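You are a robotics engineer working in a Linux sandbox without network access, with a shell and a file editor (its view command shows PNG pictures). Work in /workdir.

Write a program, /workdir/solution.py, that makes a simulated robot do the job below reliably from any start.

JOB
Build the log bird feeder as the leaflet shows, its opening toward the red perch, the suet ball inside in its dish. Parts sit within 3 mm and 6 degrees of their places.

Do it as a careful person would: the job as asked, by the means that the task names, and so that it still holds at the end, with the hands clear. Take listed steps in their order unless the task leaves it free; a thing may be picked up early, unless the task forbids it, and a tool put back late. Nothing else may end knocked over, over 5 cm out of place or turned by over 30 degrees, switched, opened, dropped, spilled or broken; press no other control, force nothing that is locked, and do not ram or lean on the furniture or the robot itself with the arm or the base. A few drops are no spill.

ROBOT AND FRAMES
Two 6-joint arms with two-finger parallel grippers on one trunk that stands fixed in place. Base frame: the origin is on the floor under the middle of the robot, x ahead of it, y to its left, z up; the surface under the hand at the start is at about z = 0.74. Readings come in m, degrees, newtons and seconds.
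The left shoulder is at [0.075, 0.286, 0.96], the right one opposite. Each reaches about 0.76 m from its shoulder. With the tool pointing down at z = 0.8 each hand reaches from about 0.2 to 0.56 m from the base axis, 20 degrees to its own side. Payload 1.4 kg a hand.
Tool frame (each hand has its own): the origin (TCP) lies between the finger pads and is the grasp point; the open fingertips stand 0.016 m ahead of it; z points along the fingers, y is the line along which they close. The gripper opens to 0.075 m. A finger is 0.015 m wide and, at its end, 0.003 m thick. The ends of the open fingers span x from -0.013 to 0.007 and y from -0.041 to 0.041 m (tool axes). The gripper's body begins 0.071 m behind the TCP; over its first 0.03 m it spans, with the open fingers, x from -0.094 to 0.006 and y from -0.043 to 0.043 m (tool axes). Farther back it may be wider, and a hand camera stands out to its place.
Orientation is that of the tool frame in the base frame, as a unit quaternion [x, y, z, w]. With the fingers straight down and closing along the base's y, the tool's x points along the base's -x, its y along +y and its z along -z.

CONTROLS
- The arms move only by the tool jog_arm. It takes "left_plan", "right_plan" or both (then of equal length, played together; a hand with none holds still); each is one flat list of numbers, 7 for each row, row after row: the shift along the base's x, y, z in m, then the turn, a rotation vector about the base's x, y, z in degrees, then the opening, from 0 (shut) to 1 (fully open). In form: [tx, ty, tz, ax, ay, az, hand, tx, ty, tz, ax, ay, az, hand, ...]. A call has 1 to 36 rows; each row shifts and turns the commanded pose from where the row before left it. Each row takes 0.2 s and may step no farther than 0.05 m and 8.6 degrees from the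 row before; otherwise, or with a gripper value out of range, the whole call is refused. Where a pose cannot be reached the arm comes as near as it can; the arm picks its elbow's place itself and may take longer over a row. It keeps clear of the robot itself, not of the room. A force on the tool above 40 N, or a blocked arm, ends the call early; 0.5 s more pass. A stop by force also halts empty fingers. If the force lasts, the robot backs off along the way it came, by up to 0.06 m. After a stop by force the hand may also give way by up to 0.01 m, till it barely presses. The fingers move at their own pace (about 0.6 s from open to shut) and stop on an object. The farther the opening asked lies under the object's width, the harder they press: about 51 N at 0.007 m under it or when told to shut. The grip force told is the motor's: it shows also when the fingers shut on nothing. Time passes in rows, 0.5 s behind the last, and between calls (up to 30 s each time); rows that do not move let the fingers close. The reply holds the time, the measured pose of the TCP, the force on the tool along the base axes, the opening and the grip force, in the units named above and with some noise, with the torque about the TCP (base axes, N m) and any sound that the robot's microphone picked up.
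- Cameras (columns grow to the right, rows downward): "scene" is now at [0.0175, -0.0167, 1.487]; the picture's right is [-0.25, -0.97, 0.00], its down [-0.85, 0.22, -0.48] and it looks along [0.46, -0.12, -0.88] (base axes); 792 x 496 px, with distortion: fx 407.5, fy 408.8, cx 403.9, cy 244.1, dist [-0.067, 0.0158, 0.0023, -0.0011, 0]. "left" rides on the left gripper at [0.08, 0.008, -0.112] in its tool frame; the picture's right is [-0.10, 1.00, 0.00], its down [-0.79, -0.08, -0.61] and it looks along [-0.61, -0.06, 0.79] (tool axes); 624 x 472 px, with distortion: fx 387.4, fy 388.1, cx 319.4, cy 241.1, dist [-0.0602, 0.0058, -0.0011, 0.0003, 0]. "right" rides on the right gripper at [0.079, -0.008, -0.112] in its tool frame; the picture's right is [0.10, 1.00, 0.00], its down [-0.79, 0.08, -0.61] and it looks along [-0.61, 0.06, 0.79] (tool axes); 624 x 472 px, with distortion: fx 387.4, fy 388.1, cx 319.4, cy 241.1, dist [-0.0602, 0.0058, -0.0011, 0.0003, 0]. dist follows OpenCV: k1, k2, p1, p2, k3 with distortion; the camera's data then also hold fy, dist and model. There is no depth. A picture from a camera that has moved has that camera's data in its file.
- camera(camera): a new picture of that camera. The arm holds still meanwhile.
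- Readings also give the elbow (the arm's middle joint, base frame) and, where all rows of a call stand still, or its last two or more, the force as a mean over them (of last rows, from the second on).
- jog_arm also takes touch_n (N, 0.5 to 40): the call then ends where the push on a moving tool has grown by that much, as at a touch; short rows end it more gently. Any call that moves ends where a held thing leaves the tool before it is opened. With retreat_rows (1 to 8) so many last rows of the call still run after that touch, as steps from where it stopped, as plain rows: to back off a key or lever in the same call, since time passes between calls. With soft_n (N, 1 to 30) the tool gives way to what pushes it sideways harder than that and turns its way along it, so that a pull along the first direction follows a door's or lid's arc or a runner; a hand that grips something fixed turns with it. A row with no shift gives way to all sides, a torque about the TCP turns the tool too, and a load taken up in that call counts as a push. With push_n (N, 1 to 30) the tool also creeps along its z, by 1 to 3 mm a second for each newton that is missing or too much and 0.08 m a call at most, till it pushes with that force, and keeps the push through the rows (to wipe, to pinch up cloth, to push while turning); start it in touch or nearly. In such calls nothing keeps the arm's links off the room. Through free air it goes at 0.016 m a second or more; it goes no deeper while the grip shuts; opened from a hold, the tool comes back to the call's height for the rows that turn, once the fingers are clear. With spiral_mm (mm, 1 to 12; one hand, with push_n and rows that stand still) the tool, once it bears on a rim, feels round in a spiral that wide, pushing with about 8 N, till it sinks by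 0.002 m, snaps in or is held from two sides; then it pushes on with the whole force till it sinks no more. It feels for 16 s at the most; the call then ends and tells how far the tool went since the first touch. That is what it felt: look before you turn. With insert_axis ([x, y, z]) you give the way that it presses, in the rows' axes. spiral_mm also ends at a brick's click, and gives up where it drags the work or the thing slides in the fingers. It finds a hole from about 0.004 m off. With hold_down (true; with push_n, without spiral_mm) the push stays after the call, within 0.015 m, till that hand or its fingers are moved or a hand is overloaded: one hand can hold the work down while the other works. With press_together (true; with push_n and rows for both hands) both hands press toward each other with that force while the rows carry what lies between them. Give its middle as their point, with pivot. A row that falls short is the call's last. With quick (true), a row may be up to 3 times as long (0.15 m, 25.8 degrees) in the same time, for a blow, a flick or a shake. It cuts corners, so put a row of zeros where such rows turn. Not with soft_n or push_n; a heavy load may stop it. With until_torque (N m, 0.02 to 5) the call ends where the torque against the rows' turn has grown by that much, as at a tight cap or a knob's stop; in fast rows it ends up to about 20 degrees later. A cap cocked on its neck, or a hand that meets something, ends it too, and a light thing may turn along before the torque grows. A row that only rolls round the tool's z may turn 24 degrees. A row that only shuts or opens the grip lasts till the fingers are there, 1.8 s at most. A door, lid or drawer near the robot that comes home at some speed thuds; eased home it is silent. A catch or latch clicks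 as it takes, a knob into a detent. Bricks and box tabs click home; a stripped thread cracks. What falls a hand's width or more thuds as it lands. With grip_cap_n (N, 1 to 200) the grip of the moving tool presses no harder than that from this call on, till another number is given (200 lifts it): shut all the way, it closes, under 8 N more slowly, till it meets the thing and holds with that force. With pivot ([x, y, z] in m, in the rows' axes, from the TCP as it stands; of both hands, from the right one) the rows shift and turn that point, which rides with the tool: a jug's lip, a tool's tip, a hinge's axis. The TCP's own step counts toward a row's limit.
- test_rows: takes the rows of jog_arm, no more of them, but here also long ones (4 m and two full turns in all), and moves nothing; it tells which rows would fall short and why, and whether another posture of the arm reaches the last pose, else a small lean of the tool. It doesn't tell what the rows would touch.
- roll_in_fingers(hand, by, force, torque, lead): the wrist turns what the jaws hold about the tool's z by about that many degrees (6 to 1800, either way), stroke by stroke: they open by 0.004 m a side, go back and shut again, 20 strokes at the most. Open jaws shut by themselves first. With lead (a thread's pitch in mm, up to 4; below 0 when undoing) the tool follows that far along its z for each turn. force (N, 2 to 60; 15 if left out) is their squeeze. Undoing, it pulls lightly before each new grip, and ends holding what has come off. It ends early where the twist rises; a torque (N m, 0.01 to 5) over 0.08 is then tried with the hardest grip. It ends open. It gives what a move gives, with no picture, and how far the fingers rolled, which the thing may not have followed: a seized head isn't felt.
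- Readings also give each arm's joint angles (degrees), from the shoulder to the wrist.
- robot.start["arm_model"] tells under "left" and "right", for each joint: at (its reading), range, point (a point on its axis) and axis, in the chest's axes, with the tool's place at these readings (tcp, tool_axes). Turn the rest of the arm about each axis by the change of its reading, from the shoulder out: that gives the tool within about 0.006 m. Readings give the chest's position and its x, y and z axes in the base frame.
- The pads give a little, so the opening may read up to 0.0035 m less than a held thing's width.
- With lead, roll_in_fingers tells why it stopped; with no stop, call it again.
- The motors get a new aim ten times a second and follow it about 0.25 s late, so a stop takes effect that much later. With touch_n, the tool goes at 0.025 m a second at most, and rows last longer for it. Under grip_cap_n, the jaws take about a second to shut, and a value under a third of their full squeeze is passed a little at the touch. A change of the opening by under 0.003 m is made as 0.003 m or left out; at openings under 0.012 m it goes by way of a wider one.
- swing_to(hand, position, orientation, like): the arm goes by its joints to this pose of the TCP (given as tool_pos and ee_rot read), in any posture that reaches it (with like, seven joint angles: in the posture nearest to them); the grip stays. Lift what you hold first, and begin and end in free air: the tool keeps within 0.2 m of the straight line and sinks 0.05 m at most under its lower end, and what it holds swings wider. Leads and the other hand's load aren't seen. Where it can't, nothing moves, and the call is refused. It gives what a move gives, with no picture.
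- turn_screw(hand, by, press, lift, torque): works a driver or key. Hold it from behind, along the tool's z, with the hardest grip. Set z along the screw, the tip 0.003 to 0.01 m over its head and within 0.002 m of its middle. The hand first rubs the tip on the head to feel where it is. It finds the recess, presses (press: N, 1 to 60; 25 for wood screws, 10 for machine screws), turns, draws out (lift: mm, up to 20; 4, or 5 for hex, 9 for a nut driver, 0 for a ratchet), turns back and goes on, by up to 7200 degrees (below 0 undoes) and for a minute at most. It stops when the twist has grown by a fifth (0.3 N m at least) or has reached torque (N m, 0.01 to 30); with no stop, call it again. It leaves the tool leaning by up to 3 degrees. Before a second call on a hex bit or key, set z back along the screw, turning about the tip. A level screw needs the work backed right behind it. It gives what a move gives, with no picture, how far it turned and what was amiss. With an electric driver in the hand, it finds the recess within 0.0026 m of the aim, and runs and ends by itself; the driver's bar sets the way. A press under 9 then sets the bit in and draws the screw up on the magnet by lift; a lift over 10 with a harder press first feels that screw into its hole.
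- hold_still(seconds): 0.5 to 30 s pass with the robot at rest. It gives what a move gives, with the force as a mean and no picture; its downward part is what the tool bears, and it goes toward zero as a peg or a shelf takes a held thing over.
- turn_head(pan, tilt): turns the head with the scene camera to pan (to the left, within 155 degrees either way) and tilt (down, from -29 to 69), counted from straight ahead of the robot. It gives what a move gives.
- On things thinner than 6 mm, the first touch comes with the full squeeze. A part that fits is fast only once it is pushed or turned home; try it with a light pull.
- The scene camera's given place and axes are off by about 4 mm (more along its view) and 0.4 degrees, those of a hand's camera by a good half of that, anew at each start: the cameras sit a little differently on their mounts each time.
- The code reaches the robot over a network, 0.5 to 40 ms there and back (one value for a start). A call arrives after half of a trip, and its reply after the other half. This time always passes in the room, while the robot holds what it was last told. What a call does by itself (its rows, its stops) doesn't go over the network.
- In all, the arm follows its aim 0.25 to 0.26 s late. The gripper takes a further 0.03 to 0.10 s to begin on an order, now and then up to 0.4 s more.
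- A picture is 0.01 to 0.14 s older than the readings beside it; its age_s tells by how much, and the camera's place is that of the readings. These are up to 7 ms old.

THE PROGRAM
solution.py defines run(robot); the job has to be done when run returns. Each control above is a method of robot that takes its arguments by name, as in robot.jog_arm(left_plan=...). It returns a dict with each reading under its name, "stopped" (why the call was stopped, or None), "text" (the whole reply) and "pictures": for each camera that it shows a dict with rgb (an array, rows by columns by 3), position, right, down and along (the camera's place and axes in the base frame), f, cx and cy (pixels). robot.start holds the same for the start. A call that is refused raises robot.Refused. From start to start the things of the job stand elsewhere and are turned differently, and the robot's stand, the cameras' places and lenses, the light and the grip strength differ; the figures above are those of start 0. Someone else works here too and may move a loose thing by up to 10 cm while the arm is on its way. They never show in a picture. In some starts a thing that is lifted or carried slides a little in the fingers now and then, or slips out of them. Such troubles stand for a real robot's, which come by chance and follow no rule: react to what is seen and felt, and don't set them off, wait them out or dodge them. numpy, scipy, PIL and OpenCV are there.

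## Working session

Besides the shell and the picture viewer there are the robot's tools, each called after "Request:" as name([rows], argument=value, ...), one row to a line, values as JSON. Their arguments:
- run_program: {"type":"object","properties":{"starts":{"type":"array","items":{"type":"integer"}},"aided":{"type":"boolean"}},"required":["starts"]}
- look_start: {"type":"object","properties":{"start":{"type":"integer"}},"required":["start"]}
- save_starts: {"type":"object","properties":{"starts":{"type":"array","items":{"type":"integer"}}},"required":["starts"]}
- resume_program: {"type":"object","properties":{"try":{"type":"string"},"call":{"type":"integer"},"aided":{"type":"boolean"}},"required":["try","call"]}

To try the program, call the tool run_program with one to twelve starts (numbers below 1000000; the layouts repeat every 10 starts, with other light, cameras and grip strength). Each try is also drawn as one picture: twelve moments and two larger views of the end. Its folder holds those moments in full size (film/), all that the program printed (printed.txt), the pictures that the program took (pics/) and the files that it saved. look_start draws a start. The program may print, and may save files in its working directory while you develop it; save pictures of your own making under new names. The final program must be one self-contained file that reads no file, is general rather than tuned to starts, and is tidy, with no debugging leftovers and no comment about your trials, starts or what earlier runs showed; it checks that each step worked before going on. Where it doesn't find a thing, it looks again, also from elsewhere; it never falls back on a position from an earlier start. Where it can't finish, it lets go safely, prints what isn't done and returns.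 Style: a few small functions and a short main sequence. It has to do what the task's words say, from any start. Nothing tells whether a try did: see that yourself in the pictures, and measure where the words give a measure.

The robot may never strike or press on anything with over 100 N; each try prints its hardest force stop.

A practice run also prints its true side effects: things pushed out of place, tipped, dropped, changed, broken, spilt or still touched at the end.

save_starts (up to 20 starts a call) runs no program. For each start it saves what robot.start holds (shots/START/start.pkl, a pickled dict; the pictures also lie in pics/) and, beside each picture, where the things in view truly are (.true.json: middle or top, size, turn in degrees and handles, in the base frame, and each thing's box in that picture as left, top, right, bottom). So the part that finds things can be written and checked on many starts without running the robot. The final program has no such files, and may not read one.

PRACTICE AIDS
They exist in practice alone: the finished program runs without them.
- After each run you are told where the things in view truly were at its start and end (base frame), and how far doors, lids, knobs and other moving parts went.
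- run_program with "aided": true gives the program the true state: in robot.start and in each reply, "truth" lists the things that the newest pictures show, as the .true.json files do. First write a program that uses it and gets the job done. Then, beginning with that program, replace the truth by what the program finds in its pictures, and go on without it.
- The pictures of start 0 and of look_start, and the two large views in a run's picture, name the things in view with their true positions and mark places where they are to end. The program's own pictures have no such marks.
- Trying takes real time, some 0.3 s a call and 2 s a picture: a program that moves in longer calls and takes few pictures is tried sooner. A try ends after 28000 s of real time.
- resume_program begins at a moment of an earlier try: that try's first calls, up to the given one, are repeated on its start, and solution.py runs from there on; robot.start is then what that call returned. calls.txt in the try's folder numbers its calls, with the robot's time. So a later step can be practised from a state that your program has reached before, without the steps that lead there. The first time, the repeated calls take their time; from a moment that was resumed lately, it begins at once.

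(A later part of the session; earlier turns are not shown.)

View /workdir/view/a.png

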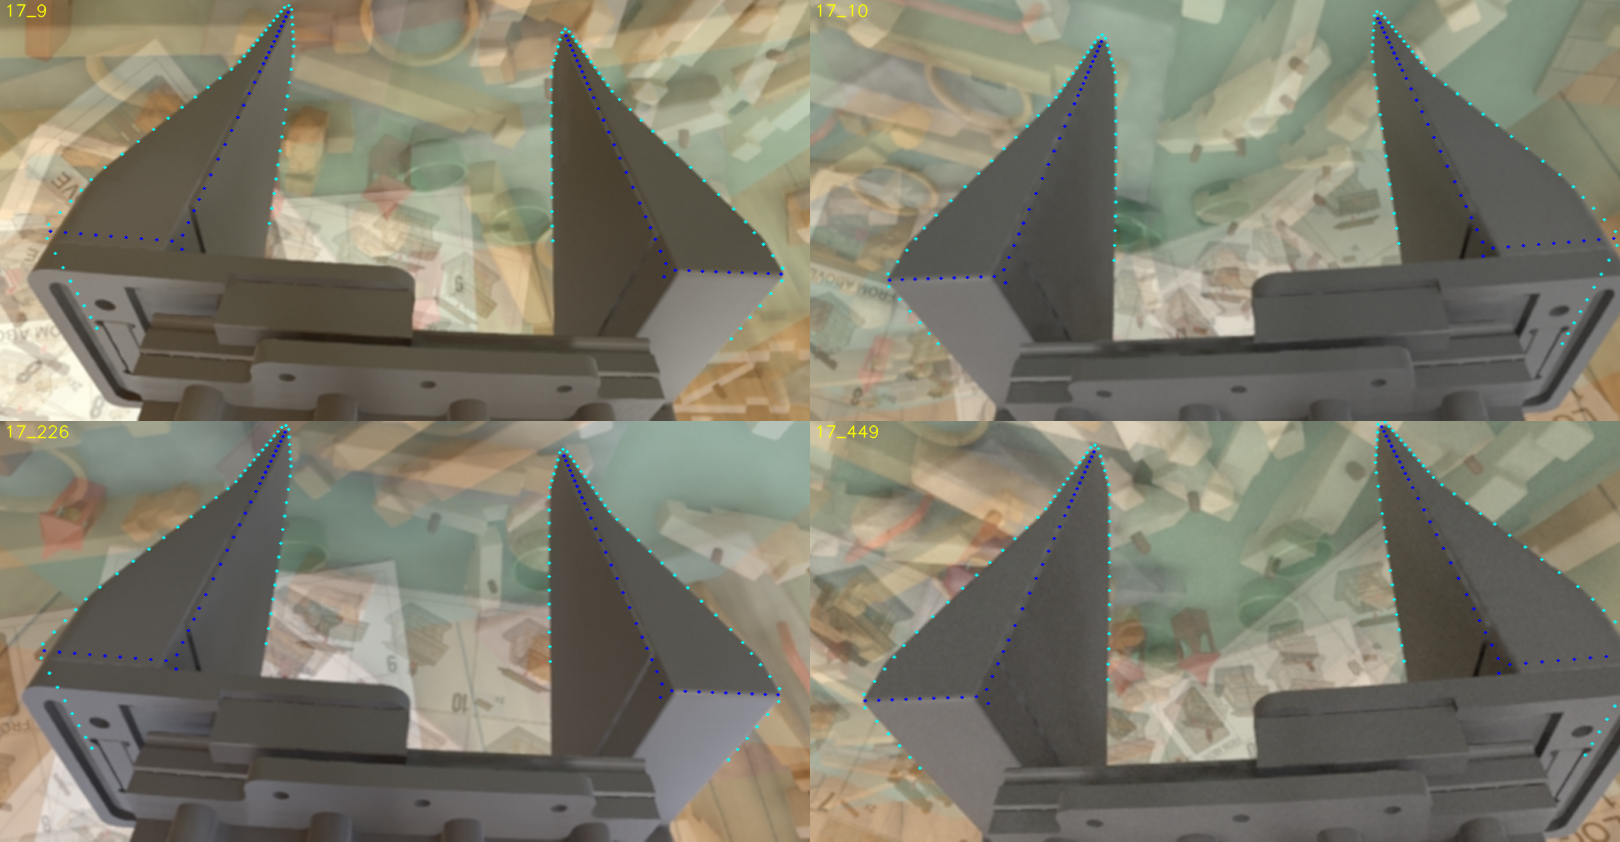

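```bash
cd /workdir; wc -l src/*.py; cat src/a_geometry.py src/b_shapes.py src/c_colour.py
```

```text
   80 src/a_geometry.py
  170 src/b_shapes.py
   35 src/c_colour.py
  250 src/d_vision.py
  106 src/dd_search.py
   57 src/e_kinematics.py
  149 src/f_arm.py
  324 src/g_plan.py
  420 src/h_work.py
 1591 total
import functools
import itertools
import math
from collections import Counter, namedtuple
from operator import itemgetter

import cv2
import numpy as np
from scipy.linalg import block_diag
from scipy.spatial import ConvexHull
from scipy.spatial.transform import Rotation

MM = 0.001
DEG = math.pi / 180
TABLE_Z = 0.74
SIDE = {"left": 1, "right": -1}


# ---------------------------------------------------------------- poses (4 x 4, m and degrees)

def pose(position=(0, 0, 0), axes=np.eye(3)):
    T = np.eye(4)
    T[:3, :3], T[:3, 3] = axes, position
    return T


def shift(x=0.0, y=0.0, z=0.0):
    T = np.zeros((*np.broadcast(x, y, z).shape, 4, 4)) + np.eye(4)
    T[..., 0, 3], T[..., 1, 3], T[..., 2, 3] = x, y, z
    return T


def turn(axis, degrees):
    i, j = {"x": (1, 2), "y": (2, 0), "z": (0, 1)}[axis]
    T, angle = np.zeros((*np.shape(degrees), 4, 4)) + np.eye(4), np.radians(degrees)
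    T[..., i, i] = T[..., j, j] = np.cos(angle)
    T[..., j, i], T[..., i, j] = np.sin(angle), -np.sin(angle)
    return T


inverse = np.linalg.inv


def apply(T, points):
    return np.asarray(points) @ T[..., :3, :3].swapaxes(-1, -2) + (T[..., None, :3, 3] if T.ndim > 2 else T[:3, 3])


def nudge(step):
    """The pose that a shift and a rotation vector (radians) stand for."""
    return pose(step[:3], cv2.Rodrigues(np.array(step[3:], float))[0])


def offset(A, B):
    """The step, in A's axes, that leads from pose A to pose B."""
    D = inverse(A) @ B
    return np.r_[D[:3, 3], Rotation.from_matrix(D[:3, :3]).as_rotvec()]


def on_table(x, y, yaw):
    return shift(x, y, TABLE_Z) @ turn("z", yaw)


def yaw_of(T):
    return math.atan2(T[1, 0], T[0, 0]) / DEG


def spread(mm, degrees):
    """Covariance of a step from its standard deviations."""
    return np.diag(np.r_[np.ones(3) * mm * MM, np.ones(3) * degrees * DEG] ** 2)


def length(v):
    return np.sqrt((np.asarray(v) ** 2).sum(-1))


def unit(v):
    return v / (length(v)[..., None] + 1e-12)


DOWN = turn("y", 180)
# ---------------------------------------------------------------- shapes

CLOTH, PALE, OAK, DARK, SHINGLE, RED, GREEN, SLATE, METAL, OTHER = range(10)


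class Shape:
    """A union of convex pieces (material, corners in mm, edge radius in mm), with points along its edges.

    Hollow edges get a radius below zero."""

    def __init__(self, pieces):
        hulls = [ConvexHull(np.array(corners, float) * MM) for _, corners, _ in pieces]
        planes = [np.unique(h.equations.round(6), axis=0) for h in hulls]
        self.planes = np.vstack(planes)
        self.first_plane = np.cumsum([0] + [len(p) for p in planes[:-1]])
        self.materials = np.array([p[0] for p in pieces])
        corners = np.vstack([h.points for h in hulls])
        self.low, self.high = corners.min(0), corners.max(0)
        self.middle = (self.low + self.high) / 2
        rows = np.vstack([self.edge_rows(h, p[0], p[2] * MM) for h, p in zip(hulls, pieces)])
        self.points, self.along, self.face_a, self.face_b = (rows[:, i:i + 3] for i in (0, 3, 6, 9))
        self.spacing, self.radius, self.material, self.fellows = rows[:, 12], rows[:, 13], rows[:, 14].astype(int), rows[:, 15]
        self.corners = corners[ConvexHull(corners).vertices]
        self.sprinkle(hulls)

    def sprinkle(self, hulls, count=150):
        """Spreads spots evenly over the surface."""
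        dice = np.random.default_rng(0)
        triangles = np.vstack([h.points[h.simplices] for h in hulls])
        normals = np.vstack([h.equations[:, :3] for h in hulls])
        materials = np.repeat(self.materials, [len(h.simplices) for h in hulls])
        areas = length(np.cross(triangles[:, 1] - triangles[:, 0], triangles[:, 2] - triangles[:, 0])) / 2
        faces = dice.choice(len(areas), 2000, p=areas / areas.sum())
        points = (dice.dirichlet(np.ones(3), len(faces))[..., None] * triangles[faces]).sum(1)
        room = 1.0 * (self.gaps(points + normals[faces] * 0.2 * MM).min(1) > 0)
        self.spot_area, chosen = areas.sum() * room.mean() / count, []
        for _ in range(count):
            chosen.append(room.argmax())
            room = np.minimum(room, length(points - points[chosen[-1]]))
        self.spots, self.spot_normals, self.spot_materials = points[chosen], normals[faces[chosen]], materials[faces[chosen]]

    def edge_rows(self, hull, material, radius):
        rows = []
        for face, neighbours in enumerate(hull.neighbors):
            for k, other in enumerate(neighbours):
                a, b = hull.equations[[face, other], :3]
                if other < face or a @ b > 0.9999:
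                    continue
                p, q = hull.points[np.delete(hull.simplices[face], k)]
                size = length(q - p)
                count = max(1, round(size / (2.5 * MM if size < 0.035 else 4 * MM)))
                rows += [np.r_[p + (q - p) * (i + 0.5) / count, (q - p) / size, a, b, size / count, radius, material, count]
                         for i in range(count)]
        rows = np.array(rows)
        beside = unit(rows[:, 6:9] - rows[:, 9:12]) * 0.2 * MM
        same = self.materials == material
        beyond = (rows[:, 6:9] + rows[:, 9:12]) * 0.2 * MM
        on_a, on_b, on_both = (self.gaps(rows[:, :3] + step)[:, same].min(1) < 0 for step in (beside, -beside, beyond))
        hollow = on_both & (on_a != on_b) & (radius > MM)
        rows[on_a, 6:9] *= -1
        rows[on_b, 9:12] *= -1
        rows[hollow, 13] = -0.1 * MM
        return rows[hollow | ~(on_a | on_b)]

    def gaps(self, points):
        """How far each point lies outside each piece."""
        return np.maximum.reduceat(points @ self.planes[:, :3].T + self.planes[:, 3], self.first_plane, axis=1)

    def cast(self, origin, rays):
        """Distance and material of the first hit of each ray."""
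        distance, material = np.full(len(rays), np.inf), np.zeros(len(rays), int)
        a, b = (self.low - origin) / (rays + 1e-12), (self.high - origin) / (rays + 1e-12)
        near = np.flatnonzero(np.minimum(a, b).max(1) < np.maximum(a, b).min(1))
        if len(near):
            slope = (rays[near] @ self.planes[:, :3].T).astype(np.float32) + 1e-12
            reach = -(self.planes[:, :3] @ origin + self.planes[:, 3]).astype(np.float32) / slope
            enter = np.maximum.reduceat(np.where(slope < 0, reach, 0), self.first_plane, axis=1)
            leave = np.minimum.reduceat(np.where(slope > 0, reach, np.inf), self.first_plane, axis=1)
            enter[(enter >= leave) | (enter == 0)] = np.inf
            distance[near], material[near] = enter.min(1), self.materials[enter.argmin(1)]
        return distance, material


def box(xs, ys, zs):
    return list(itertools.product(xs, ys, zs))


def both(size, middle=0):
    return middle - size / 2, middle + size / 2


def circle(radius, z, x=0, y=0, sides=16):
    return [(x + radius * math.cos(a), y + radius * math.sin(a), z) for a in np.arange(sides) * math.tau / sides]


def tube(material, inner, outer, zs, sides=24):
    rings = np.array([circle(r, z, sides=sides) for r in (inner, outer) for z in zs])
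    return [(material, np.vstack([rings[:, i - 1], rings[:, i]]), 0.5) for i in range(sides)]


def moved(pieces, T):
    return [(material, apply(T, corners), radius) for material, corners, radius in pieces]


def notched(material, size, notches, width=18, height=32, above=7, below=7):
    cuts = [-size / 2, *(x for n in notches for x in both(19.6, n)), size / 2]
    return ([(material, box(cuts[i:i + 2], both(width), (0, height)), 1.7) for i in range(0, len(cuts), 2)]
            + [(material, box(both(19.6, n), both(width), (below, height - above)), 1.7) for n in notches])


def gable_pieces():
    cuts = (7.8, 35.2, 54.8, 70)
    half = [(PALE, [(x, y, z) for x in cuts[i:i + 2] for y in both(18) for z in (7 * (i == 1), 53 - x / 2)], 1.3)
            for i in range(3)]
    peg = circle(3.45, 0, sides=12) + circle(3.45, 9.7, sides=12) + circle(2, 11.7, sides=12)
    half += moved([(DARK, peg, 0)], shift(35.75, 0, 35.1) @ turn("y", ROOF_PITCH))
    return half + moved(half, turn("z", 180)) + [(PALE, box(both(15.6), both(18), (0, 40)), 1.3)]


def roof_pieces():
    holes = [(METAL, circle(4.3, 5, x, 15) + circle(4.3, 6.05, x, 15), 0) for x in (-65, 65)]
    return [(SHINGLE, box(both(210), both(84.4), (0, 6)), 0.6), (OAK, box(both(190), both(12, -13), (6, 20)), 1.3), *holes]


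def turret_pieces():
    posts = [(RED, box(both(4, x), both(4, y), (20, 42)), 0) for x in both(20) for y in both(20)]
    waist = box(both(11), both(11), [51])
    return [(RED, box(both(24), both(24), (0, 20)), 0.6), (RED, box(both(28), both(28), (42, 43)) + waist, 0),
            (RED, waist + [(0, 0, 66)], 0), (OAK, circle(7, 26, sides=8) + circle(3, 38, sides=8), 0), *posts]


def base_pieces():
    sill = notched(OAK, 180, (-65, 65), height=25, below=0)
    bar = moved([(RED, circle(3, -35, sides=10) + circle(3, 35, sides=10), 0)], shift(0, -75, 42.1) @ turn("y", 90))
    legs = [(RED, circle(3, 22, x, -75, 10) + circle(3, 38, x, -75, 10), 0) for x in (-40, 40)]
    return ([(SLATE, box(both(220), both(170), (0, 22)), 3)] + tube(OAK, 28.9, 33.2, (22, 28)) + bar + legs
            + moved(sill, shift(0, 45, 22)) + moved(sill, shift(0, -45, 22)))


def finger_pieces():
    cuts = [box((x, 8), ys, [z]) for z, x, ys in
            ((16, -6.3, (0.45, 1.8)), (-13.6, -32, (1.35, 7.1)), (-50.2, -57.4, (2.5, 22.3)), (-63, -72, (2.9, 25)))]
    return [(METAL, a + b, 0) for a, b in zip(cuts, cuts[1:])]


def palm_pieces():
    camera = moved([(METAL, box(both(22), both(38), (-24, -4)), 0)], shift(80, 0, -112) @ turn("y", -37.6))
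    return [(METAL, box((-94, 8), both(90), (-101, -61)), 0), (METAL, circle(31, -100, -44, sides=8) + circle(31, -195, -44, sides=8), 0),
            (METAL, box((-20, 85), both(10), (-131, -123)), 0), *camera]


ROOF_PITCH = math.atan(0.5) / DEG
SHAPES = {kind: Shape(pieces) for kind, pieces in {
    "cross": notched(PALE, 140, (-45, 45)),
    "long": notched(OAK, 180, (-65, 65)),
    "stub": notched(OAK, 50, (0,)),
    "gable": gable_pieces(),
    "ridge": notched(DARK, 210, (-65, 65), 14, 30, above=0) + [(DARK, box(both(7.8), both(7.8), (30, 44)), 1.2)],
    "roof": roof_pieces(),
    "turret": turret_pieces(),
    "dish": [(GREEN, circle(26.2, 0, sides=32) + circle(24, 20, sides=32), 0)],
    "ball": [(PALE, [c for a in np.arange(-84, 90, 14) * DEG
                     for c in circle(20.5 * math.cos(a), 20 + 20.5 * math.sin(a), sides=20)], 0)],
    "base": base_pieces(),
    "leaflet": moved([(PALE, box(both(420), (0, 3), (0, 297)), 0)], turn("x", -30)),
    "finger": finger_pieces(),
    "palm": palm_pieces(),
    "wrist": [(METAL, box((-35, 100), both(66), (-108, 35)), 0)],
    "forearm": [(METAL, box((-35, 0), both(90), (-35, 80)) + box([270], both(70), (25, 95)), 0)],
}.items()}
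# ---------------------------------------------------------------- colours

# Brightness, red against green and green against blue, as logarithms and relative to the cloth:
# material, weight, mean, standard deviations, correlations.
COLOURS = [
    (CLOTH, 3, (-0.1, 0, 0), (0.45, 0.05, 0.06), (0, 0, 0)),
    (PALE, 1, (0.4, 0.24, 0.06), (0.4, 0.05, 0.1), (0, -0.5, 0)),
    (OAK, 1, (-0.15, 0.48, 0.32), (0.45, 0.07, 0.13), (0, 0, 0.4)),
    (DARK, 1, (-0.85, 0.63, 0.22), (0.45, 0.09, 0.13), (-0.3, -0.3, 0.5)),
    (SHINGLE, 1, (-0.15, 0.37, 0.04), (0.35, 0.05, 0.08), (0, 0, 0.3)),
    (RED, 1, (-0.5, 1.1, 0.03), (0.4, 0.18, 0.12), (0, 0, 0)),
    (GREEN, 1, (-0.6, -0.36, 0.2), (0.5, 0.1, 0.1), (0, 0, 0)),
    (SLATE, 1, (-0.3, 0.17, -0.17), (0.4, 0.05, 0.07), (0, 0, 0.5)),
    (METAL, 1, (-0.9, 0.17, -0.1), (0.45, 0.09, 0.11), (0, 0, 0.4)),
    (OTHER, 1, (0, 0.2, 0), (1, 0.4, 0.4), (0, 0, 0)),
]


def colour_features(rgb):
    features = np.log(rgb + 6) @ np.array([[1 / 3, 1, 0], [1 / 3, -1, 1], [1 / 3, 0, -1]], np.float32)
    some = features[::4, ::4].reshape(-1, 3)
    cloth = some[(np.abs(some[:, 2] - some[:, 1] - 0.37) < 0.15) & (some[:, 1] < 0)]
    return features - (np.median(cloth, 0) if len(cloth) > 200 else np.float32([4.6, -0.13, 0.21]))


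def material_chances(rgb):
    features = colour_features(rgb)
    chances = np.full((OTHER + 1, *rgb.shape[:2]), 1e-9, np.float32)
    for material, weight, mean, deviation, (ab, ac, bc) in COLOURS:
        root = np.linalg.cholesky(np.array([[1, ab, ac], [ab, 1, bc], [ac, bc, 1]]) * np.outer(deviation, deviation))
        whiten = np.linalg.inv(root)
        squares = cv2.transform(cv2.transform(features, np.c_[whiten, -whiten @ mean]) ** 2, np.ones((1, 3)))
        chances[material] += np.float32(weight / np.linalg.det(root)) / np.square(np.square(1 + squares / 5))
    chances[PALE] += chances[SLATE] * 9 * (rgb[..., 0] > 235)
    return (chances / chances.sum(0)).transpose(1, 2, 0)
```

```bash
cd /workdir; cat src/d_vision.py src/dd_search.py
```

```text
# ---------------------------------------------------------------- fitting shapes to pictures

# In pixels: the error of one edge point, and the error that all points of an edge share.
POINT_NOISE, EDGE_NOISE = 0.35, 0.3


class Body:
    """A frame that may hang on a parent frame and may have a shape."""

    def __init__(self, local, kind=None, parent=None):
        self.local, self.kind, self.shape, self.parent = local, kind, SHAPES.get(kind), parent
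        self.prior = None

    @property
    def world(self):
        return self.parent.world @ self.local if self.parent else self.local

    @property
    def middle(self):
        return apply(self.world, self.shape.middle)

    def chain(self):
        return [self] + (self.parent.chain() if self.parent else [])

    def attach(self, parent):
        self.local, self.parent = inverse(parent.world) @ self.world if parent else self.world, parent


class View:
    """A picture with its lens, the frame of its camera and the likely material of each pixel."""

    def __init__(self, picture, camera):
        self.camera = camera
        self.focal = np.array([picture["f"], picture.get("fy", picture["f"])])
        self.centre = np.array([picture["cx"], picture["cy"]])
        self.dist = np.array(picture.get("dist", np.zeros(5)), float)
        self.rgb = cv2.GaussianBlur(np.asarray(picture["rgb"], np.float32), (0, 0), 0.6)
        self.size = np.array(self.rgb.shape[1::-1])
        self.chances = material_chances(self.rgb)

    def pixels(self, seen):
        """Pixels of points that are given in the camera's axes."""
        depth = np.maximum(seen[..., 2], 0.01)
        x, y = np.clip(seen[..., 0] / depth, -1.8, 1.8), np.clip(seen[..., 1] / depth, -1.8, 1.8)
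        k1, k2, p1, p2, k3 = self.dist
        r2 = x * x + y * y
        gain = 1 + r2 * (k1 + r2 * (k2 + r2 * k3))
        return np.stack([x * gain + 2 * p1 * x * y + p2 * (r2 + 2 * x * x),
                         y * gain + 2 * p2 * x * y + p1 * (r2 + 2 * y * y)], -1) * self.focal + self.centre

    def project(self, points):
        return self.pixels(apply(inverse(self.camera.world), points))

    def rays(self, pixels):
        flat = cv2.undistortPoints(((pixels - self.centre) / self.focal)[:, None], np.eye(3), self.dist)[:, 0]
        return unit(np.c_[flat, np.ones(len(flat))]) @ self.camera.world[:3, :3].T

    def holds(self, pixels, margin=3):
        return ((pixels > margin) & (pixels < self.size - 1 - margin)).all(-1)

    def chance(self, pixels, material):
        u, v = (np.clip(pixels[..., i] + 0.5, 0, self.size[i] - 1).astype(int) for i in (0, 1))
        return self.chances[v, u, material]

    def cast(self, rays, bodies):
        """Distance, material and index of the body (-1: the table) that each ray meets first."""
        eye = self.camera.world[:3, 3]
        distance = (TABLE_Z - eye[2]) / np.minimum(rays[:, 2], -1e-3)
        material, owner = np.full(len(rays), CLOTH), np.full(len(rays), -1)
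        for i, body in enumerate(bodies):
            T = body.world
            d, m = body.shape.cast((eye - T[:3, 3]) @ T[:3, :3], rays @ T[:3, :3])
            hit = d < distance
            distance[hit], material[hit], owner[hit] = d[hit], m[hit], i
        return distance, material, owner


class Outline:
    """The edge points of some bodies that a view should show, with the material on either side."""

    def __init__(self, view, bodies, screens=()):
        self.view, self.bodies = view, bodies
        eye = view.camera.world[:3, 3]
        rows = np.vstack([self.facing(view, body, i) for i, body in enumerate(bodies)])
        self.keep(rows)
        points, along = self.placed()
        rays, far = unit(points - eye), length(points - eye)
        out = unit(np.cross(along, rays)) / view.focal[0]
        probes = np.vstack([rays + 0.3 * out, rays - 2 * out, rays + 2 * out])
        distance, material, owner = (a.reshape(3, -1) for a in view.cast(probes, [*bodies, *screens]))
        free = distance > far - 2 * MM - 6 * far / view.focal[0]
        clear = free[0] & free[2] & (material[1] == self.inner)
        clear &= np.where(self.rim, free[1] | (owner[1] == self.owner), free[1] & (material[2] == self.inner))
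        self.keep(rows[clear])
        self.outer, self.slack = material[2][clear], 1.1 + 0.3 * MM * view.focal[0] / far[clear]

    @staticmethod
    def facing(view, body, index):
        s, T = body.shape, body.world
        rays = unit(s.points - apply(inverse(T), view.camera.world[:3, 3]))
        front_a, front_b = (rays * s.face_a).sum(1) < 0, (rays * s.face_b).sum(1) < 0
        bend, rim = (s.face_a * s.face_b).sum(1), front_a != front_b
        corner, out = s.face_a + s.face_b, unit(np.cross(s.along, rays))
        sign = np.where((out * corner).sum(1) < 0, -1, 1)[:, None]
        rounded = np.where(rim[:, None], out * sign, unit(corner)) - corner / (1 + bend[:, None])
        use = np.where(rim, s.radius >= 0, front_a & (bend < 0.7)) & view.holds(view.project(apply(T, s.points)))
        apart = s.face_a - s.face_b
        brighter = np.sign((apart * out * sign).sum(1) * s.radius) * (apart @ T[2, :3]) * ~rim
        return np.c_[s.points + s.radius[:, None] * rounded, s.along * sign * np.linalg.det(T), s.spacing, s.material, rim,
                     np.full(len(rim), index), brighter, s.fellows][use]

    def keep(self, rows):
        self.points, self.along, (self.spacing, self.brighter, self.fellows) = rows[:, :3], rows[:, 3:6], rows[:, [6, 10, 11]].T
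        self.inner, self.rim, self.owner = rows[:, 7].astype(int), rows[:, 8] > 0, rows[:, 9].astype(int)

    def placed(self):
        T = np.array([b.world for b in self.bodies])[self.owner]
        return (np.einsum("nij,nj->ni", T[:, :3, :3], self.points) + T[:, :3, 3],
                np.einsum("nij,nj->ni", T[:, :3, :3], self.along))

    def search(self, reach):
        """Looks across each edge point, up to reach pixels, for the picture's edge."""
        view, (points, along) = self.view, self.placed()
        at = view.project(points)
        run = view.project(points + along * self.spacing[:, None]) - at
        tangent = unit(run)
        self.normal = np.c_[tangent[:, 1], -tangent[:, 0]]
        steps = np.arange(-reach - 3, reach + 4)
        line = at[:, None] + steps[:, None] * self.normal[:, None]
        if not len(at):
            self.found, self.weight, self.extent = at, np.zeros(0), np.zeros(0)
            return
        colour = sum(cv2.remap(view.rgb, (line + k * tangent[:, None]).astype(np.float32), None, cv2.INTER_LINEAR,
                               borderMode=cv2.BORDER_REPLICATE) for k in (-1, 0, 1)) / 3
        slope = length(colour[:, 2:] - colour[:, :-2])
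        before, here, after = slope[:, 1:-3], slope[:, 2:-2], slope[:, 3:-1]
        own = view.chance(line, self.inner[:, None])
        own += 0.75 * (self.outer == CLOTH)[:, None] * (1 - view.chance(line, CLOTH) - own)
        inside, outside = np.maximum(own[:, :-6], own[:, 1:-5]), np.minimum(own[:, 6:], own[:, 5:-1])
        border = (self.inner != self.outer)[:, None]
        fitting = (0.1 + inside) * (0.1 + np.where(border, 1 - outside, outside)) / 1.21
        rise = np.sign((colour[:, 4:-2] - colour[:, 2:-4]).sum(2))
        fitting *= np.where(rise * self.brighter[:, None] < -0.5, 0.25, 1)
        quality = here ** 2 / (here ** 2 + 14 ** 2) * fitting * (here >= before) * (here > after)
        rows = np.arange(len(at))
        best = (quality * here ** 0.5 * np.exp(-(steps[3:-3] / (reach + 1)) ** 2)).argmax(1)
        a, b, c = before[rows, best], here[rows, best], after[rows, best]
        fine = np.clip((c - a) / (2 * (2 * b - a - c) + 1e-6), -0.5, 0.5)
        bloom = 0.17 * np.log((colour[rows, best + 1].sum(1) + 10) / (colour[rows, best + 5].sum(1) + 10))
        self.found = at + (best - reach + fine - bloom)[:, None] * self.normal
        self.extent = np.minimum(length(run) / 6, 1) * np.where(border[:, 0], 1, 0.4)
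        self.weight = quality[rows, best] * self.extent

    def misses(self):
        return ((self.found - self.view.project(self.placed()[0])) * self.normal).sum(1)

    def jacobian(self, free):
        """How each edge point moves across its edge, in pixels, with the steps of the free bodies."""
        view, points = self.view, self.placed()[0]
        at = view.project(points)
        pull = np.stack([((view.project(points + e) - at) * self.normal).sum(1) for e in np.eye(3) * 1e-5], 1) / 1e-5
        blocks = []
        for body in free:
            T = body.world
            sign = np.array([int(body in b.chain()) for b in self.bodies])[self.owner] - (body in view.camera.chain())
            local = pull @ T[:3, :3] * sign[:, None]
            blocks += [local, np.cross((points - T[:3, 3]) @ T[:3, :3], local)]
        return np.hstack(blocks)

    def support(self, bodies):
        """The share of these bodies' edges that the picture bears out, and how much edge there is."""
        mine = np.isin(self.owner, [i for i, b in enumerate(self.bodies) if b in bodies])
        amount = self.extent[mine].sum()
        return (self.weight * (np.abs(self.misses()) < self.slack))[mine].sum() / (amount + 1e-6), amount


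def fit(views, bodies, priors, reaches=(6, 3, 2), screens=()):
    """Moves the frames in priors {body: (local pose, covariance)} until the bodies' edges match the views."""
    free = list(priors)
    stiffness = block_diag(*[np.linalg.inv(priors[b][1]) for b in free])
    for reach in reaches:
        outlines = [Outline(view, bodies, screens) for view in views]
        for scale in (reach / 2, reach / 3):
            for outline in outlines:
                outline.search(reach)
            J = np.vstack([o.jacobian(free) for o in outlines])
            miss = np.concatenate([o.misses() for o in outlines])
            trust = np.concatenate([o.weight / (POINT_NOISE ** 2 + EDGE_NOISE ** 2 * o.fellows * o.extent) for o in outlines])
            strain = np.concatenate([offset(priors[b][0], b.local) for b in free])
            step = np.zeros(len(strain))
            for _ in range(5):
                weighted = J.T * (trust / (1 + ((miss - J @ step) / scale) ** 2))
                information = weighted @ J + stiffness
                step = np.linalg.solve(information, weighted @ miss - stiffness @ strain)
            for body, part in zip(free, step.reshape(-1, 6)):
                body.local = body.local @ nudge(part)
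    doubt = np.linalg.inv(information)
    return outlines, {b: doubt[6 * i:6 * i + 6, 6 * i:6 * i + 6] for i, b in enumerate(free)}


def align_roughly(view, bodies, mover, covariance, screens=()):
    """Searches widely for the step of one frame that lays the bodies' surfaces on pixels of their materials."""
    dice = np.random.default_rng(0)
    grid = np.mgrid[-60:view.size[0] + 60:7, -60:view.size[1]:7].reshape(2, -1).T.astype(float)
    rays = view.rays(grid)
    distance, material, owner = view.cast(rays, bodies)
    layout = material.reshape(len(np.unique(grid[:, 0])), -1).astype(np.uint8)
    close = cv2.morphologyEx(layout, cv2.MORPH_GRADIENT, np.ones((7, 7))).ravel() > 0
    hidden = view.cast(rays, screens)[0] < distance
    use = dice.permutation(np.flatnonzero(close & (distance < 1)))[:500]
    if len(use) < 20:
        return
    depth = np.where(owner < 0, 9, distance).reshape(layout.shape).astype(np.float32)
    depth = np.where(owner < 0, cv2.erode(depth, np.ones((9, 9))).ravel(), distance)
    points = view.camera.world[:3, 3] + rays[use] * depth[use, None]
    T, sign = mover.world, -1 if mover in view.camera.chain() else 1
    at = view.project(points)
    flow = np.array([view.project(apply(T @ nudge(sign * e) @ inverse(T), points)) - at for e in np.eye(6) * 1e-4])
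    hidden = cv2.dilate(hidden.reshape(layout.shape).astype(np.uint8), np.ones((2, 2))) > 0
    root = np.linalg.cholesky(covariance)
    best, cloud = np.zeros((1, 6)), np.eye(6) * 1.3 ** 2
    for count in (2500, 900, 600, 500, 400, 400):
        tries = np.vstack([best, best[dice.integers(len(best), size=count)]
                           + dice.multivariate_normal(np.zeros(6), cloud, count)])
        pixels = (at + np.tensordot(tries @ root.T, flow, 1) / 1e-4).astype(np.float32)
        u, v = (np.clip((pixels[..., i] + 63.5) / 7, 0, layout.shape[i] - 1).astype(int) for i in (0, 1))
        gain = np.where(view.holds(pixels) & ~hidden[u, v], np.log(0.1 + view.chance(pixels, material[use])), -0.6)
        best = tries[np.argsort((tries ** 2).sum(1) * 1.5 - gain.sum(1))[:25]]
        cloud = np.cov(best.T) * 0.5 + np.eye(6) * 1e-4
    mover.local = mover.local @ nudge(root @ best[0])


def refit(views, part, mover, covariance, screens, guesses=()):
    """Searches widely for a pose of one part that matches the views clearly better, and tells whether there is one."""
    def rated(start, reaches=(12, 5, 3, 2), freedom=1):
        mover.local = start
        outlines, _ = fit(views, [part], {mover: (first, covariance * freedom)}, reaches, screens)
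        step, matched = offset(first, mover.local), sum((share - 0.1) * amount for share, amount in (o.support([part]) for o in outlines))
        return matched - step @ np.linalg.solve(covariance, step) / 2, mover.local

    first = mover.local
    to_beat = rated(first, (2,), 1e-4)[0]
    align_roughly(views[-1], [part], mover, covariance, screens)
    results = [rated(start) for start in (mover.local, first, *guesses)]
    mover.local = max(results, key=itemgetter(0))[1]
    within = inverse(mover.world) @ part.world
    results += [rated(start) for start in mover.local @ within @ shift(np.array([-14, -9, -4, 4, 9, 14]) * MM) @ inverse(within)]
    score, best = max(results, key=itemgetter(0))
    mover.local = best if score > 1.1 * to_beat + 1.5 else first
    return mover.local is best
# ---------------------------------------------------------------- finding things on the table

FAINT_EDGES = {"dish": 0.55, "ball": 0.6, "leaflet": 0.6}


def on_plane(view, pixels, height=0.0):
    eye, rays = view.camera.world[:3, 3], view.rays(np.asarray(pixels, float))
    return eye + rays * ((TABLE_Z + height - eye[2]) / np.minimum(rays[:, 2], -0.05))[:, None]


def cloth_outline(view):
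    cloth = cv2.morphologyEx((view.chances[..., CLOTH] > 0.7).astype(np.uint8), cv2.MORPH_OPEN, np.ones((7, 7)))
    return cv2.convexHull(np.argwhere(cloth.T).astype(np.int32))[:, 0]


class Search:
    """Finds things in a view by the pixels that their surfaces would cover; each pixel serves one thing only."""

    def __init__(self, view, known):
        self.view, self.known, self.dice = view, list(known), np.random.default_rng(0)
        self.gains = view.chances - 0.2 - 0.6 * view.chances[..., [CLOTH]]
        self.gains[[0, -1]] = self.gains[:, [0, -1]] = -0.05
        for body in known:
            self.strike(body)

    def keep_within(self, outline):
        self.gains[cv2.fillConvexPoly(np.zeros(self.gains.shape[:2], np.uint8), outline, 1) == 0] = -0.05

    def strike(self, body):
        corners = self.view.project(apply(body.world, body.shape.corners))
        low, high = (np.clip(c, 0, self.view.size).astype(int) for c in (corners.min(0) - 3, corners.max(0) + 4))
        if (high > low).all():
            pixels = np.mgrid[low[0]:high[0], low[1]:high[1]].T
            owner = self.view.cast(self.view.rays(pixels.reshape(-1, 2).astype(float)), [body])[2]
            covered = cv2.dilate((owner == 0).reshape(pixels.shape[:2]).astype(np.uint8), np.ones((3, 3)))
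            self.gains[low[1]:high[1], low[0]:high[0]][covered > 0] = -0.05

    def score(self, shape, T):
        """The gain of each pose, and the area that it shows."""
        seen = (inverse(self.view.camera.world) @ T).astype(np.float32)
        spots = apply(seen, shape.spots.astype(np.float32))
        toward = -(unit(spots.mean(1, keepdims=True)) @ seen[:, :3, :3])[:, 0]
        areas = np.maximum(toward @ shape.spot_normals.T, 0) * shape.spot_area / spots[..., 2] ** 2
        u, v = np.moveaxis(np.clip(self.view.pixels(spots) + 0.5, 0, self.view.size - 1).astype(int), -1, 0)
        return (self.gains[v, u, shape.spot_materials] * areas).sum(1), areas.sum(1)

    def guesses(self, kind, rest, near=None):
        """Gain, kind and pose of the best matches for a thing that rests in the given way."""
        shape, dice = SHAPES[kind], self.dice
        seeds = np.argwhere(cv2.blur(self.gains[..., shape.materials[0]], (3, 3)).T > 0.35)
        if len(seeds) < 5:
            return []
        middle, radius = apply(rest, shape.middle), length(shape.high - shape.low) / 2
        centred = shift(-middle[0], -middle[1]) @ rest
        pixels = dice.choice(seeds, 4000) if near is None else near + dice.normal(0, 3, (500, 2))
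        tries = np.c_[on_plane(self.view, pixels, middle[2])[:, :2], dice.uniform(0, 360, len(pixels))][None]
        origin, leash = tries[0, :, :2].mean(0), 9 if near is None else 0.025
        for step, count in ((0.25, 60), (0.15, 60), (0.1, 40), (0.06, 25), (0.03, 15), (0.015, 15), (0, 15)):
            gain = self.score(shape, on_table(*tries.reshape(-1, 3).T) @ centred)[0].reshape(tries.shape[:2])
            gain *= length(tries[..., :2] - origin) < leash
            order = np.argsort(-gain.max(0))[:count]
            best, gain = tries[gain.argmax(0)[order], order], gain.max(0)[order]
            scatter = dice.normal(size=(12, count, 3)) * dice.random((12, count, 3)) * [radius, radius, 1 / DEG] * step
            tries = np.vstack([best[None], best + scatter])
        apart = length((best[:, None] - best) / [0.008, 0.008, 10]) > 1
        return [(gain[i], kind, on_table(*best[i]) @ centred) for i in range(len(best)) if apart[i, :i].all()][:3]

    def judged(self, kind, T):
        """Fits a guess to the picture's edges and rates it."""
        body = Body(T, kind)
        outline = fit([self.view], [body], {body: (T, flat_spread(T, 8, 8))}, (4, 2), self.known)[0][0]
        (gain,), (area,) = self.score(body.shape, body.local[None])
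        share = outline.support([body])[0]
        return gain * share * np.interp(T[2, 2], (-1, 0, 1), (0.6, 0.88, 1)), share > 0.35 * FAINT_EDGES.get(kind, 1) and gain > 0.15 * area, body

    def find(self, kinds):
        """Finds as many as it can of some things that share a colour."""
        kinds, found = list(kinds), []
        for _ in range(len(kinds) + 2):
            guesses = [guess for kind in dict.fromkeys(kinds) for guess in self.guesses(kind, np.eye(4))]
            if not guesses:
                break
            likeliest = max(guesses, key=itemgetter(0))[1]
            first = max((self.judged(kind, T) for _, kind, T in guesses if kind == likeliest), key=itemgetter(0))
            near = self.view.project(first[2].middle)
            rivals = [guess for kind in dict.fromkeys(kinds) for rest in rests(kind) for guess in self.guesses(kind, rest, near)[:1]]
            _, sure, body = max([first, *(self.judged(kind, T) for _, kind, T in rivals)], key=itemgetter(0))
            self.strike(body)
            if sure:
                kinds.remove(body.kind)
                found.append(body)
                self.known.append(body)
        return found


def rests(kind):
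    """The ways in which a thing can lie on the table."""
    turns = {"stub": [("x", 90), ("y", 90)], "roof": [("x", 164), ("x", 211)], "dish": [("x", 180)], "turret": [("x", 87)],
             "ball": [], "base": [], "leaflet": []}.get(kind, [("x", 90)])
    return [shift(z=-apply(T, SHAPES[kind].corners)[:, 2].min()) @ T for T in [np.eye(4), *(turn(*t) for t in turns)]]


def flat_spread(T, mm, degrees):
    """Covariance of a step that keeps a thing on the table."""
    axes = block_diag(T[:3, :3], T[:3, :3])
    return axes.T @ spread([mm, mm, 0.05], [0.03, 0.03, degrees]) @ axes
```

```bash
cd /workdir; cat src/e_kinematics.py src/f_arm.py
```

```text
# ---------------------------------------------------------------- kinematics (joint angles in radians, in batches)

UPPER_ARM, FOREARM, ELBOW_BEND = 0.264, math.hypot(0.245, 0.06), math.atan2(0.06, 0.245)
WRIST_LINK, WRIST_TO_TCP = 0.074, np.array([0.044, 0, 0.1663])
JOINT_LOW = np.array([-120, -60, 18, -86, -86, -116]) * DEG
JOINT_HIGH = np.array([120, 114, 160, 86, 86, 116]) * DEG
LINKS = [(shift(), 2), (shift(0.02), 1), (shift(z=UPPER_ARM) @ turn("y", -90), 1),
         (shift(0.245, 0, 0.06) @ turn("y", -90), 1), (shift(z=-WRIST_LINK), 0), (shift(), 2)]


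def joint_frames(q):
    """The frames of the six joints and of the tool, seen from the shoulder."""
    T, frames = np.eye(4), []
    for (link, axis), angle in zip(LINKS, np.moveaxis(np.asarray(q), -1, 0)):
        i, j = (axis + 1) % 3, (axis + 2) % 3
        R = np.tile(np.eye(4), (*np.shape(angle), 1, 1))
        R[..., i, i] = R[..., j, j] = np.cos(angle)
        R[..., j, i], R[..., i, j] = np.sin(angle), -np.sin(angle)
        T = T @ link @ R
        frames.append(T)
    return frames + [T @ DOWN @ pose(WRIST_TO_TCP)]


def forward(q):
    return joint_frames(q)[-1]


def backward(T):
    """Joint angles for tool poses seen from the shoulder; the arm comes out stretched where they are out of reach."""
    x, y, z = np.moveaxis(T[..., :3, 3] - T[..., :3, :3] @ WRIST_TO_TCP, -1, 0)
    swing = np.arctan2(y, x)
    c, s = np.cos(swing)[..., None], np.sin(swing)[..., None]
    M = T[..., :3, :3] @ DOWN[:3, :3]
    ahead, aside = c * M[..., 0, :] + s * M[..., 1, :], c * M[..., 1, :] - s * M[..., 0, :]
    pitch = np.arctan2(ahead[..., 2], M[..., 2, 2])
    out, up = np.hypot(x, y) - 0.02 + WRIST_LINK * np.sin(pitch), z + WRIST_LINK * np.cos(pitch)
    cosine = (out ** 2 + up ** 2 - UPPER_ARM ** 2 - FOREARM ** 2) / (2 * UPPER_ARM * FOREARM)
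    bend = np.arccos(np.clip(cosine, -1, math.cos(5 * DEG)))
    lift = np.arctan2(out, up) - np.arctan2(FOREARM * np.sin(bend), UPPER_ARM + FOREARM * cosine)
    return np.stack([swing, lift, bend + ELBOW_BEND, pitch + math.pi - lift - bend - ELBOW_BEND,
                     np.arcsin(np.clip(-aside[..., 2], -1, 1)), np.arctan2(aside[..., 0], aside[..., 1])], -1)


def jacobian(q):
    """The tool's step, in its own axes, for each joint's turn."""
    *frames, tool = joint_frames(q)
    axes = np.array([F[:3, axis] for F, (_, axis) in zip(frames, LINKS)])
    levers = np.array([tool[:3, 3] - F[:3, 3] for F in frames])
    return np.c_[np.cross(axes, levers) @ tool[:3, :3], axes @ tool[:3, :3]].T


def weight_levers(q):
    """The lever (m) that the hand's weight has about each joint."""
    *frames, tool = joint_frames(q)
    middle = tool[..., :3, :] @ [-0.035, 0, -0.1, 1]
    return np.stack([np.cross(middle - F[..., :3, 3], F[..., :3, axis])[..., 2]
                     for F, (_, axis) in zip(frames, LINKS)], -1)
# ---------------------------------------------------------------- one arm

MOUNTS = {side: nudge(np.r_[np.multiply(place, MM), np.multiply(lean, DEG)]) for side, place, lean in (
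    ("left", (79.45, 7.85, -111.88), (-28.44, -31.35, 91.77)),
    ("right", (80.54, -8.78, -111.35), (-30.57, -27.72, 81.09)))}
FULL_OPENING = 0.075
PINCH = shift(0.001, 0, 0.008)
JOINT_FRICTION = np.array([0.1, 0.3, 0.3, 0.5, 0.6, 0.45]) * DEG

# How far the true arm may be from its readings: the shoulder's place, each joint's zero, its sag and its play
# under the hand's weight, the tool's place, and a rest that holds for nearby postures only.
ERROR_SIZES = np.sqrt(np.r_[spread(10, 1).diagonal(), (np.array([1.5, 1.5, 2, 3.5, 3, 3]) * DEG) ** 2,
                            (np.array([0.01, 1.5, 2, 4, 4, 4]) * DEG) ** 2,
                            (np.array([0.01, 0.01, 0.01, 0.5, 0.5, 0.4]) * DEG) ** 2,
                            spread(1.5, 0.4).diagonal(), spread(1.5, 0.45).diagonal()])


class Trouble(Exception):
    """A step did not go as planned."""


def camera_pose(picture):
    axes = np.array([picture[name] for name in ("right", "down", "along")]).T
    return pose(picture["position"], Rotation.from_matrix(axes).as_matrix())


class Arm:
    """Moves one arm by joint angles and learns from its camera where the hand truly is."""

    def __init__(self, robot, side):
        self.robot, self.side = robot, side
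        self.shoulder = shift(0.06, 0.3 * SIDE[side], robot.start["chest position"][2])
        self.errors, self.doubt = np.zeros((6, 6)), np.diag(ERROR_SIZES ** 2)
        self.forearm, self.wrist, self.hand = (Body(np.eye(4), kind) for kind in ("forearm", "wrist", "palm"))
        self.camera = Body(MOUNTS[side], None, self.hand)
        self.fingers = [Body(np.eye(4), "finger", self.hand) for _ in range(2)]
        self.bodies = [self.forearm, self.wrist, self.hand, *self.fingers]
        self.pinch = Body(PINCH, None, self.hand)
        self.held, self.grip, self.lag = None, FULL_OPENING, JOINT_FRICTION
        self.read(robot.start)
        self.aim = self.seen_at = self.q

    def read(self, reply):
        tool = pose(reply[self.side + "_tool_pos"], Rotation.from_quat(reply[self.side + "_ee_rot"]).as_matrix())
        self.q, self.opening = backward(inverse(self.shoulder) @ tool), reply[self.side + "_opening"]
        self.force = np.array(reply[self.side + "_wrist_force"])
        self.forearm.local, self.wrist.local, self.hand.local = self.links_at(self.q)
        for finger, sign in zip(self.fingers, (1, -1)):
            finger.local = np.diag([1, sign, 1, 1]) @ shift(y=self.opening / 2)

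    def loads(self, q):
        levers = weight_levers(q)
        return np.stack([np.ones_like(levers), levers, np.tanh(levers / 0.008)], -2)

    def links_at(self, q):
        """The true poses of forearm, wrist and tool at these readings."""
        frames = joint_frames(q + (self.loads(q) * self.errors[1:4]).sum(-2))
        return self.shoulder @ nudge(self.errors[0]) @ [frames[2], frames[3], frames[6] @ nudge(self.errors[4:].sum(0))]

    def tool_at(self, q):
        return self.links_at(q)[2]

    def true_angles(self, T):
        return backward(inverse(self.shoulder @ nudge(self.errors[0])) @ T @ inverse(nudge(self.errors[4:].sum(0))))

    def angles_for(self, T):
        """The readings at which the tool truly has these poses, or comes near them."""
        q = self.true_angles(T)
        return np.clip(q - (self.loads(q - self.errors[1]) * self.errors[1:4]).sum(-2), JOINT_LOW, JOINT_HIGH)

    def sensitivity(self):
        T, J = forward(self.q), jacobian(self.q)
        back = T[:3, :3].T
        carried = np.block([[back, back @ np.cross(T[:3, 3], np.eye(3))], [0 * back, back]])
        return np.hstack([carried, *(J * load for load in self.loads(self.q)), np.eye(6), np.eye(6)])

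    def expect(self):
        """The pose that the hand should have now, and its covariance."""
        kept = np.r_[np.ones(30), np.full(6, 0.9 * math.exp(-length(self.q - self.seen_at) / 0.6))]
        self.errors[5] *= kept[-1]
        self.doubt = self.doubt * np.outer(kept, kept) + np.diag((1 - kept ** 2) * ERROR_SIZES ** 2)
        self.seen_at, self.hand.local, H = self.q, self.tool_at(self.q), self.sensitivity()
        return self.hand.local, H @ self.doubt @ H.T

    def learn(self, doubt):
        """Takes over the hand's pose as a fit has left it."""
        H, seen = self.sensitivity(), self.hand.local
        before = H @ self.doubt @ H.T
        gain = self.doubt @ H.T @ np.linalg.inv(before)
        for _ in range(3):
            self.errors += (gain @ offset(self.tool_at(self.q), seen)).reshape(6, 6)
        self.doubt -= gain @ (before - doubt) @ gain.T

    def held_pose(self):
        return self.pinch.local @ self.held.local

    def picture(self):
        picture = self.robot.camera(camera=self.side)["pictures"][self.side]
        self.q = backward(inverse(self.shoulder) @ camera_pose(picture) @ inverse(MOUNTS[self.side]))
        return View(picture, self.camera)

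    def find_fingers(self):
        """Measures how the camera sits on its mount."""
        view = self.picture()
        view.chances[..., METAL] += view.chances[..., SLATE]
        fit([view], self.fingers, {self.camera: (MOUNTS[self.side], spread([1.5, 1.5, 3], 0.25))}, (20, 10, 5, 3), [self.hand])

    def follow(self, path, pace=1.0, **options):
        """Goes straight from one set of joint angles to the next, at that share of the greatest speed."""
        rows = []
        for (a, b), share in zip(itertools.pairwise([self.aim, *path]), np.broadcast_to(pace, len(path))):
            fine = self.steps(a, b, 20)
            most = max(length(fine[:, :3]).max() / 0.045, length(fine[:, 3:]).max() / 8, np.abs(b - a).max() / 4)
            rows += list(self.steps(a, b, max(1, math.ceil(20 * most / share))))
        self.aim = path[-1]
        for part in np.array_split(np.c_[rows, np.full(len(rows), self.grip / FULL_OPENING)], math.ceil(len(rows) / 36)):
            reply = self.robot.jog_arm(**{self.side + "_plan": part.ravel().tolist()}, **options)
            self.read(reply)
            if reply["stopped"]:
                self.aim = self.q
                raise Trouble(f"the {self.side} arm stopped: {reply['stopped']}")
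            if self.held and self.empty():
                raise Trouble(f"the {self.held.kind} has slipped out of the fingers")

    def empty(self):
        return self.opening < 0.0025

    @staticmethod
    def steps(a, b, count):
        T = forward(np.linspace(a, b, count + 1))
        turns = Rotation.from_matrix(T[1:, :3, :3] @ T[:-1, :3, :3].transpose(0, 2, 1))
        return np.c_[np.diff(T[:, :3, 3], axis=0), turns.as_rotvec(degrees=True)]

    def line(self, start, goal):
        step = offset(start, goal)
        shares = np.linspace(0, 1, 2 + int(length(step[:3]) / 0.007))
        return self.angles_for(np.array([start @ nudge(step * share) for share in shares]))

    def glide(self, goal, start=None, via=(), pace=0.2):
        """Moves the tool straight. From a given start, all joints first take up their play, so the stroke repeats well."""
        q = self.line(self.hand.world if start is None else start, goal)
        moving = np.abs(q[-1] - q[0]) > 0.7 * JOINT_FRICTION
        self.lag = np.where(moving, np.sign(q[-1] - q[0]) * JOINT_FRICTION, self.lag)
        run_up = [] if start is None else [*via, q[0] - 2.5 * self.lag, q[0] - 2.5 * self.lag, q[0] + self.lag]
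        self.follow([*run_up, *(q[1:] + self.lag)], [0.8] * len(run_up) + [pace] * (len(q) - 1))

    def set_grip(self, opening, **options):
        self.grip = min(opening, FULL_OPENING)
        self.follow([self.aim], **options)
```

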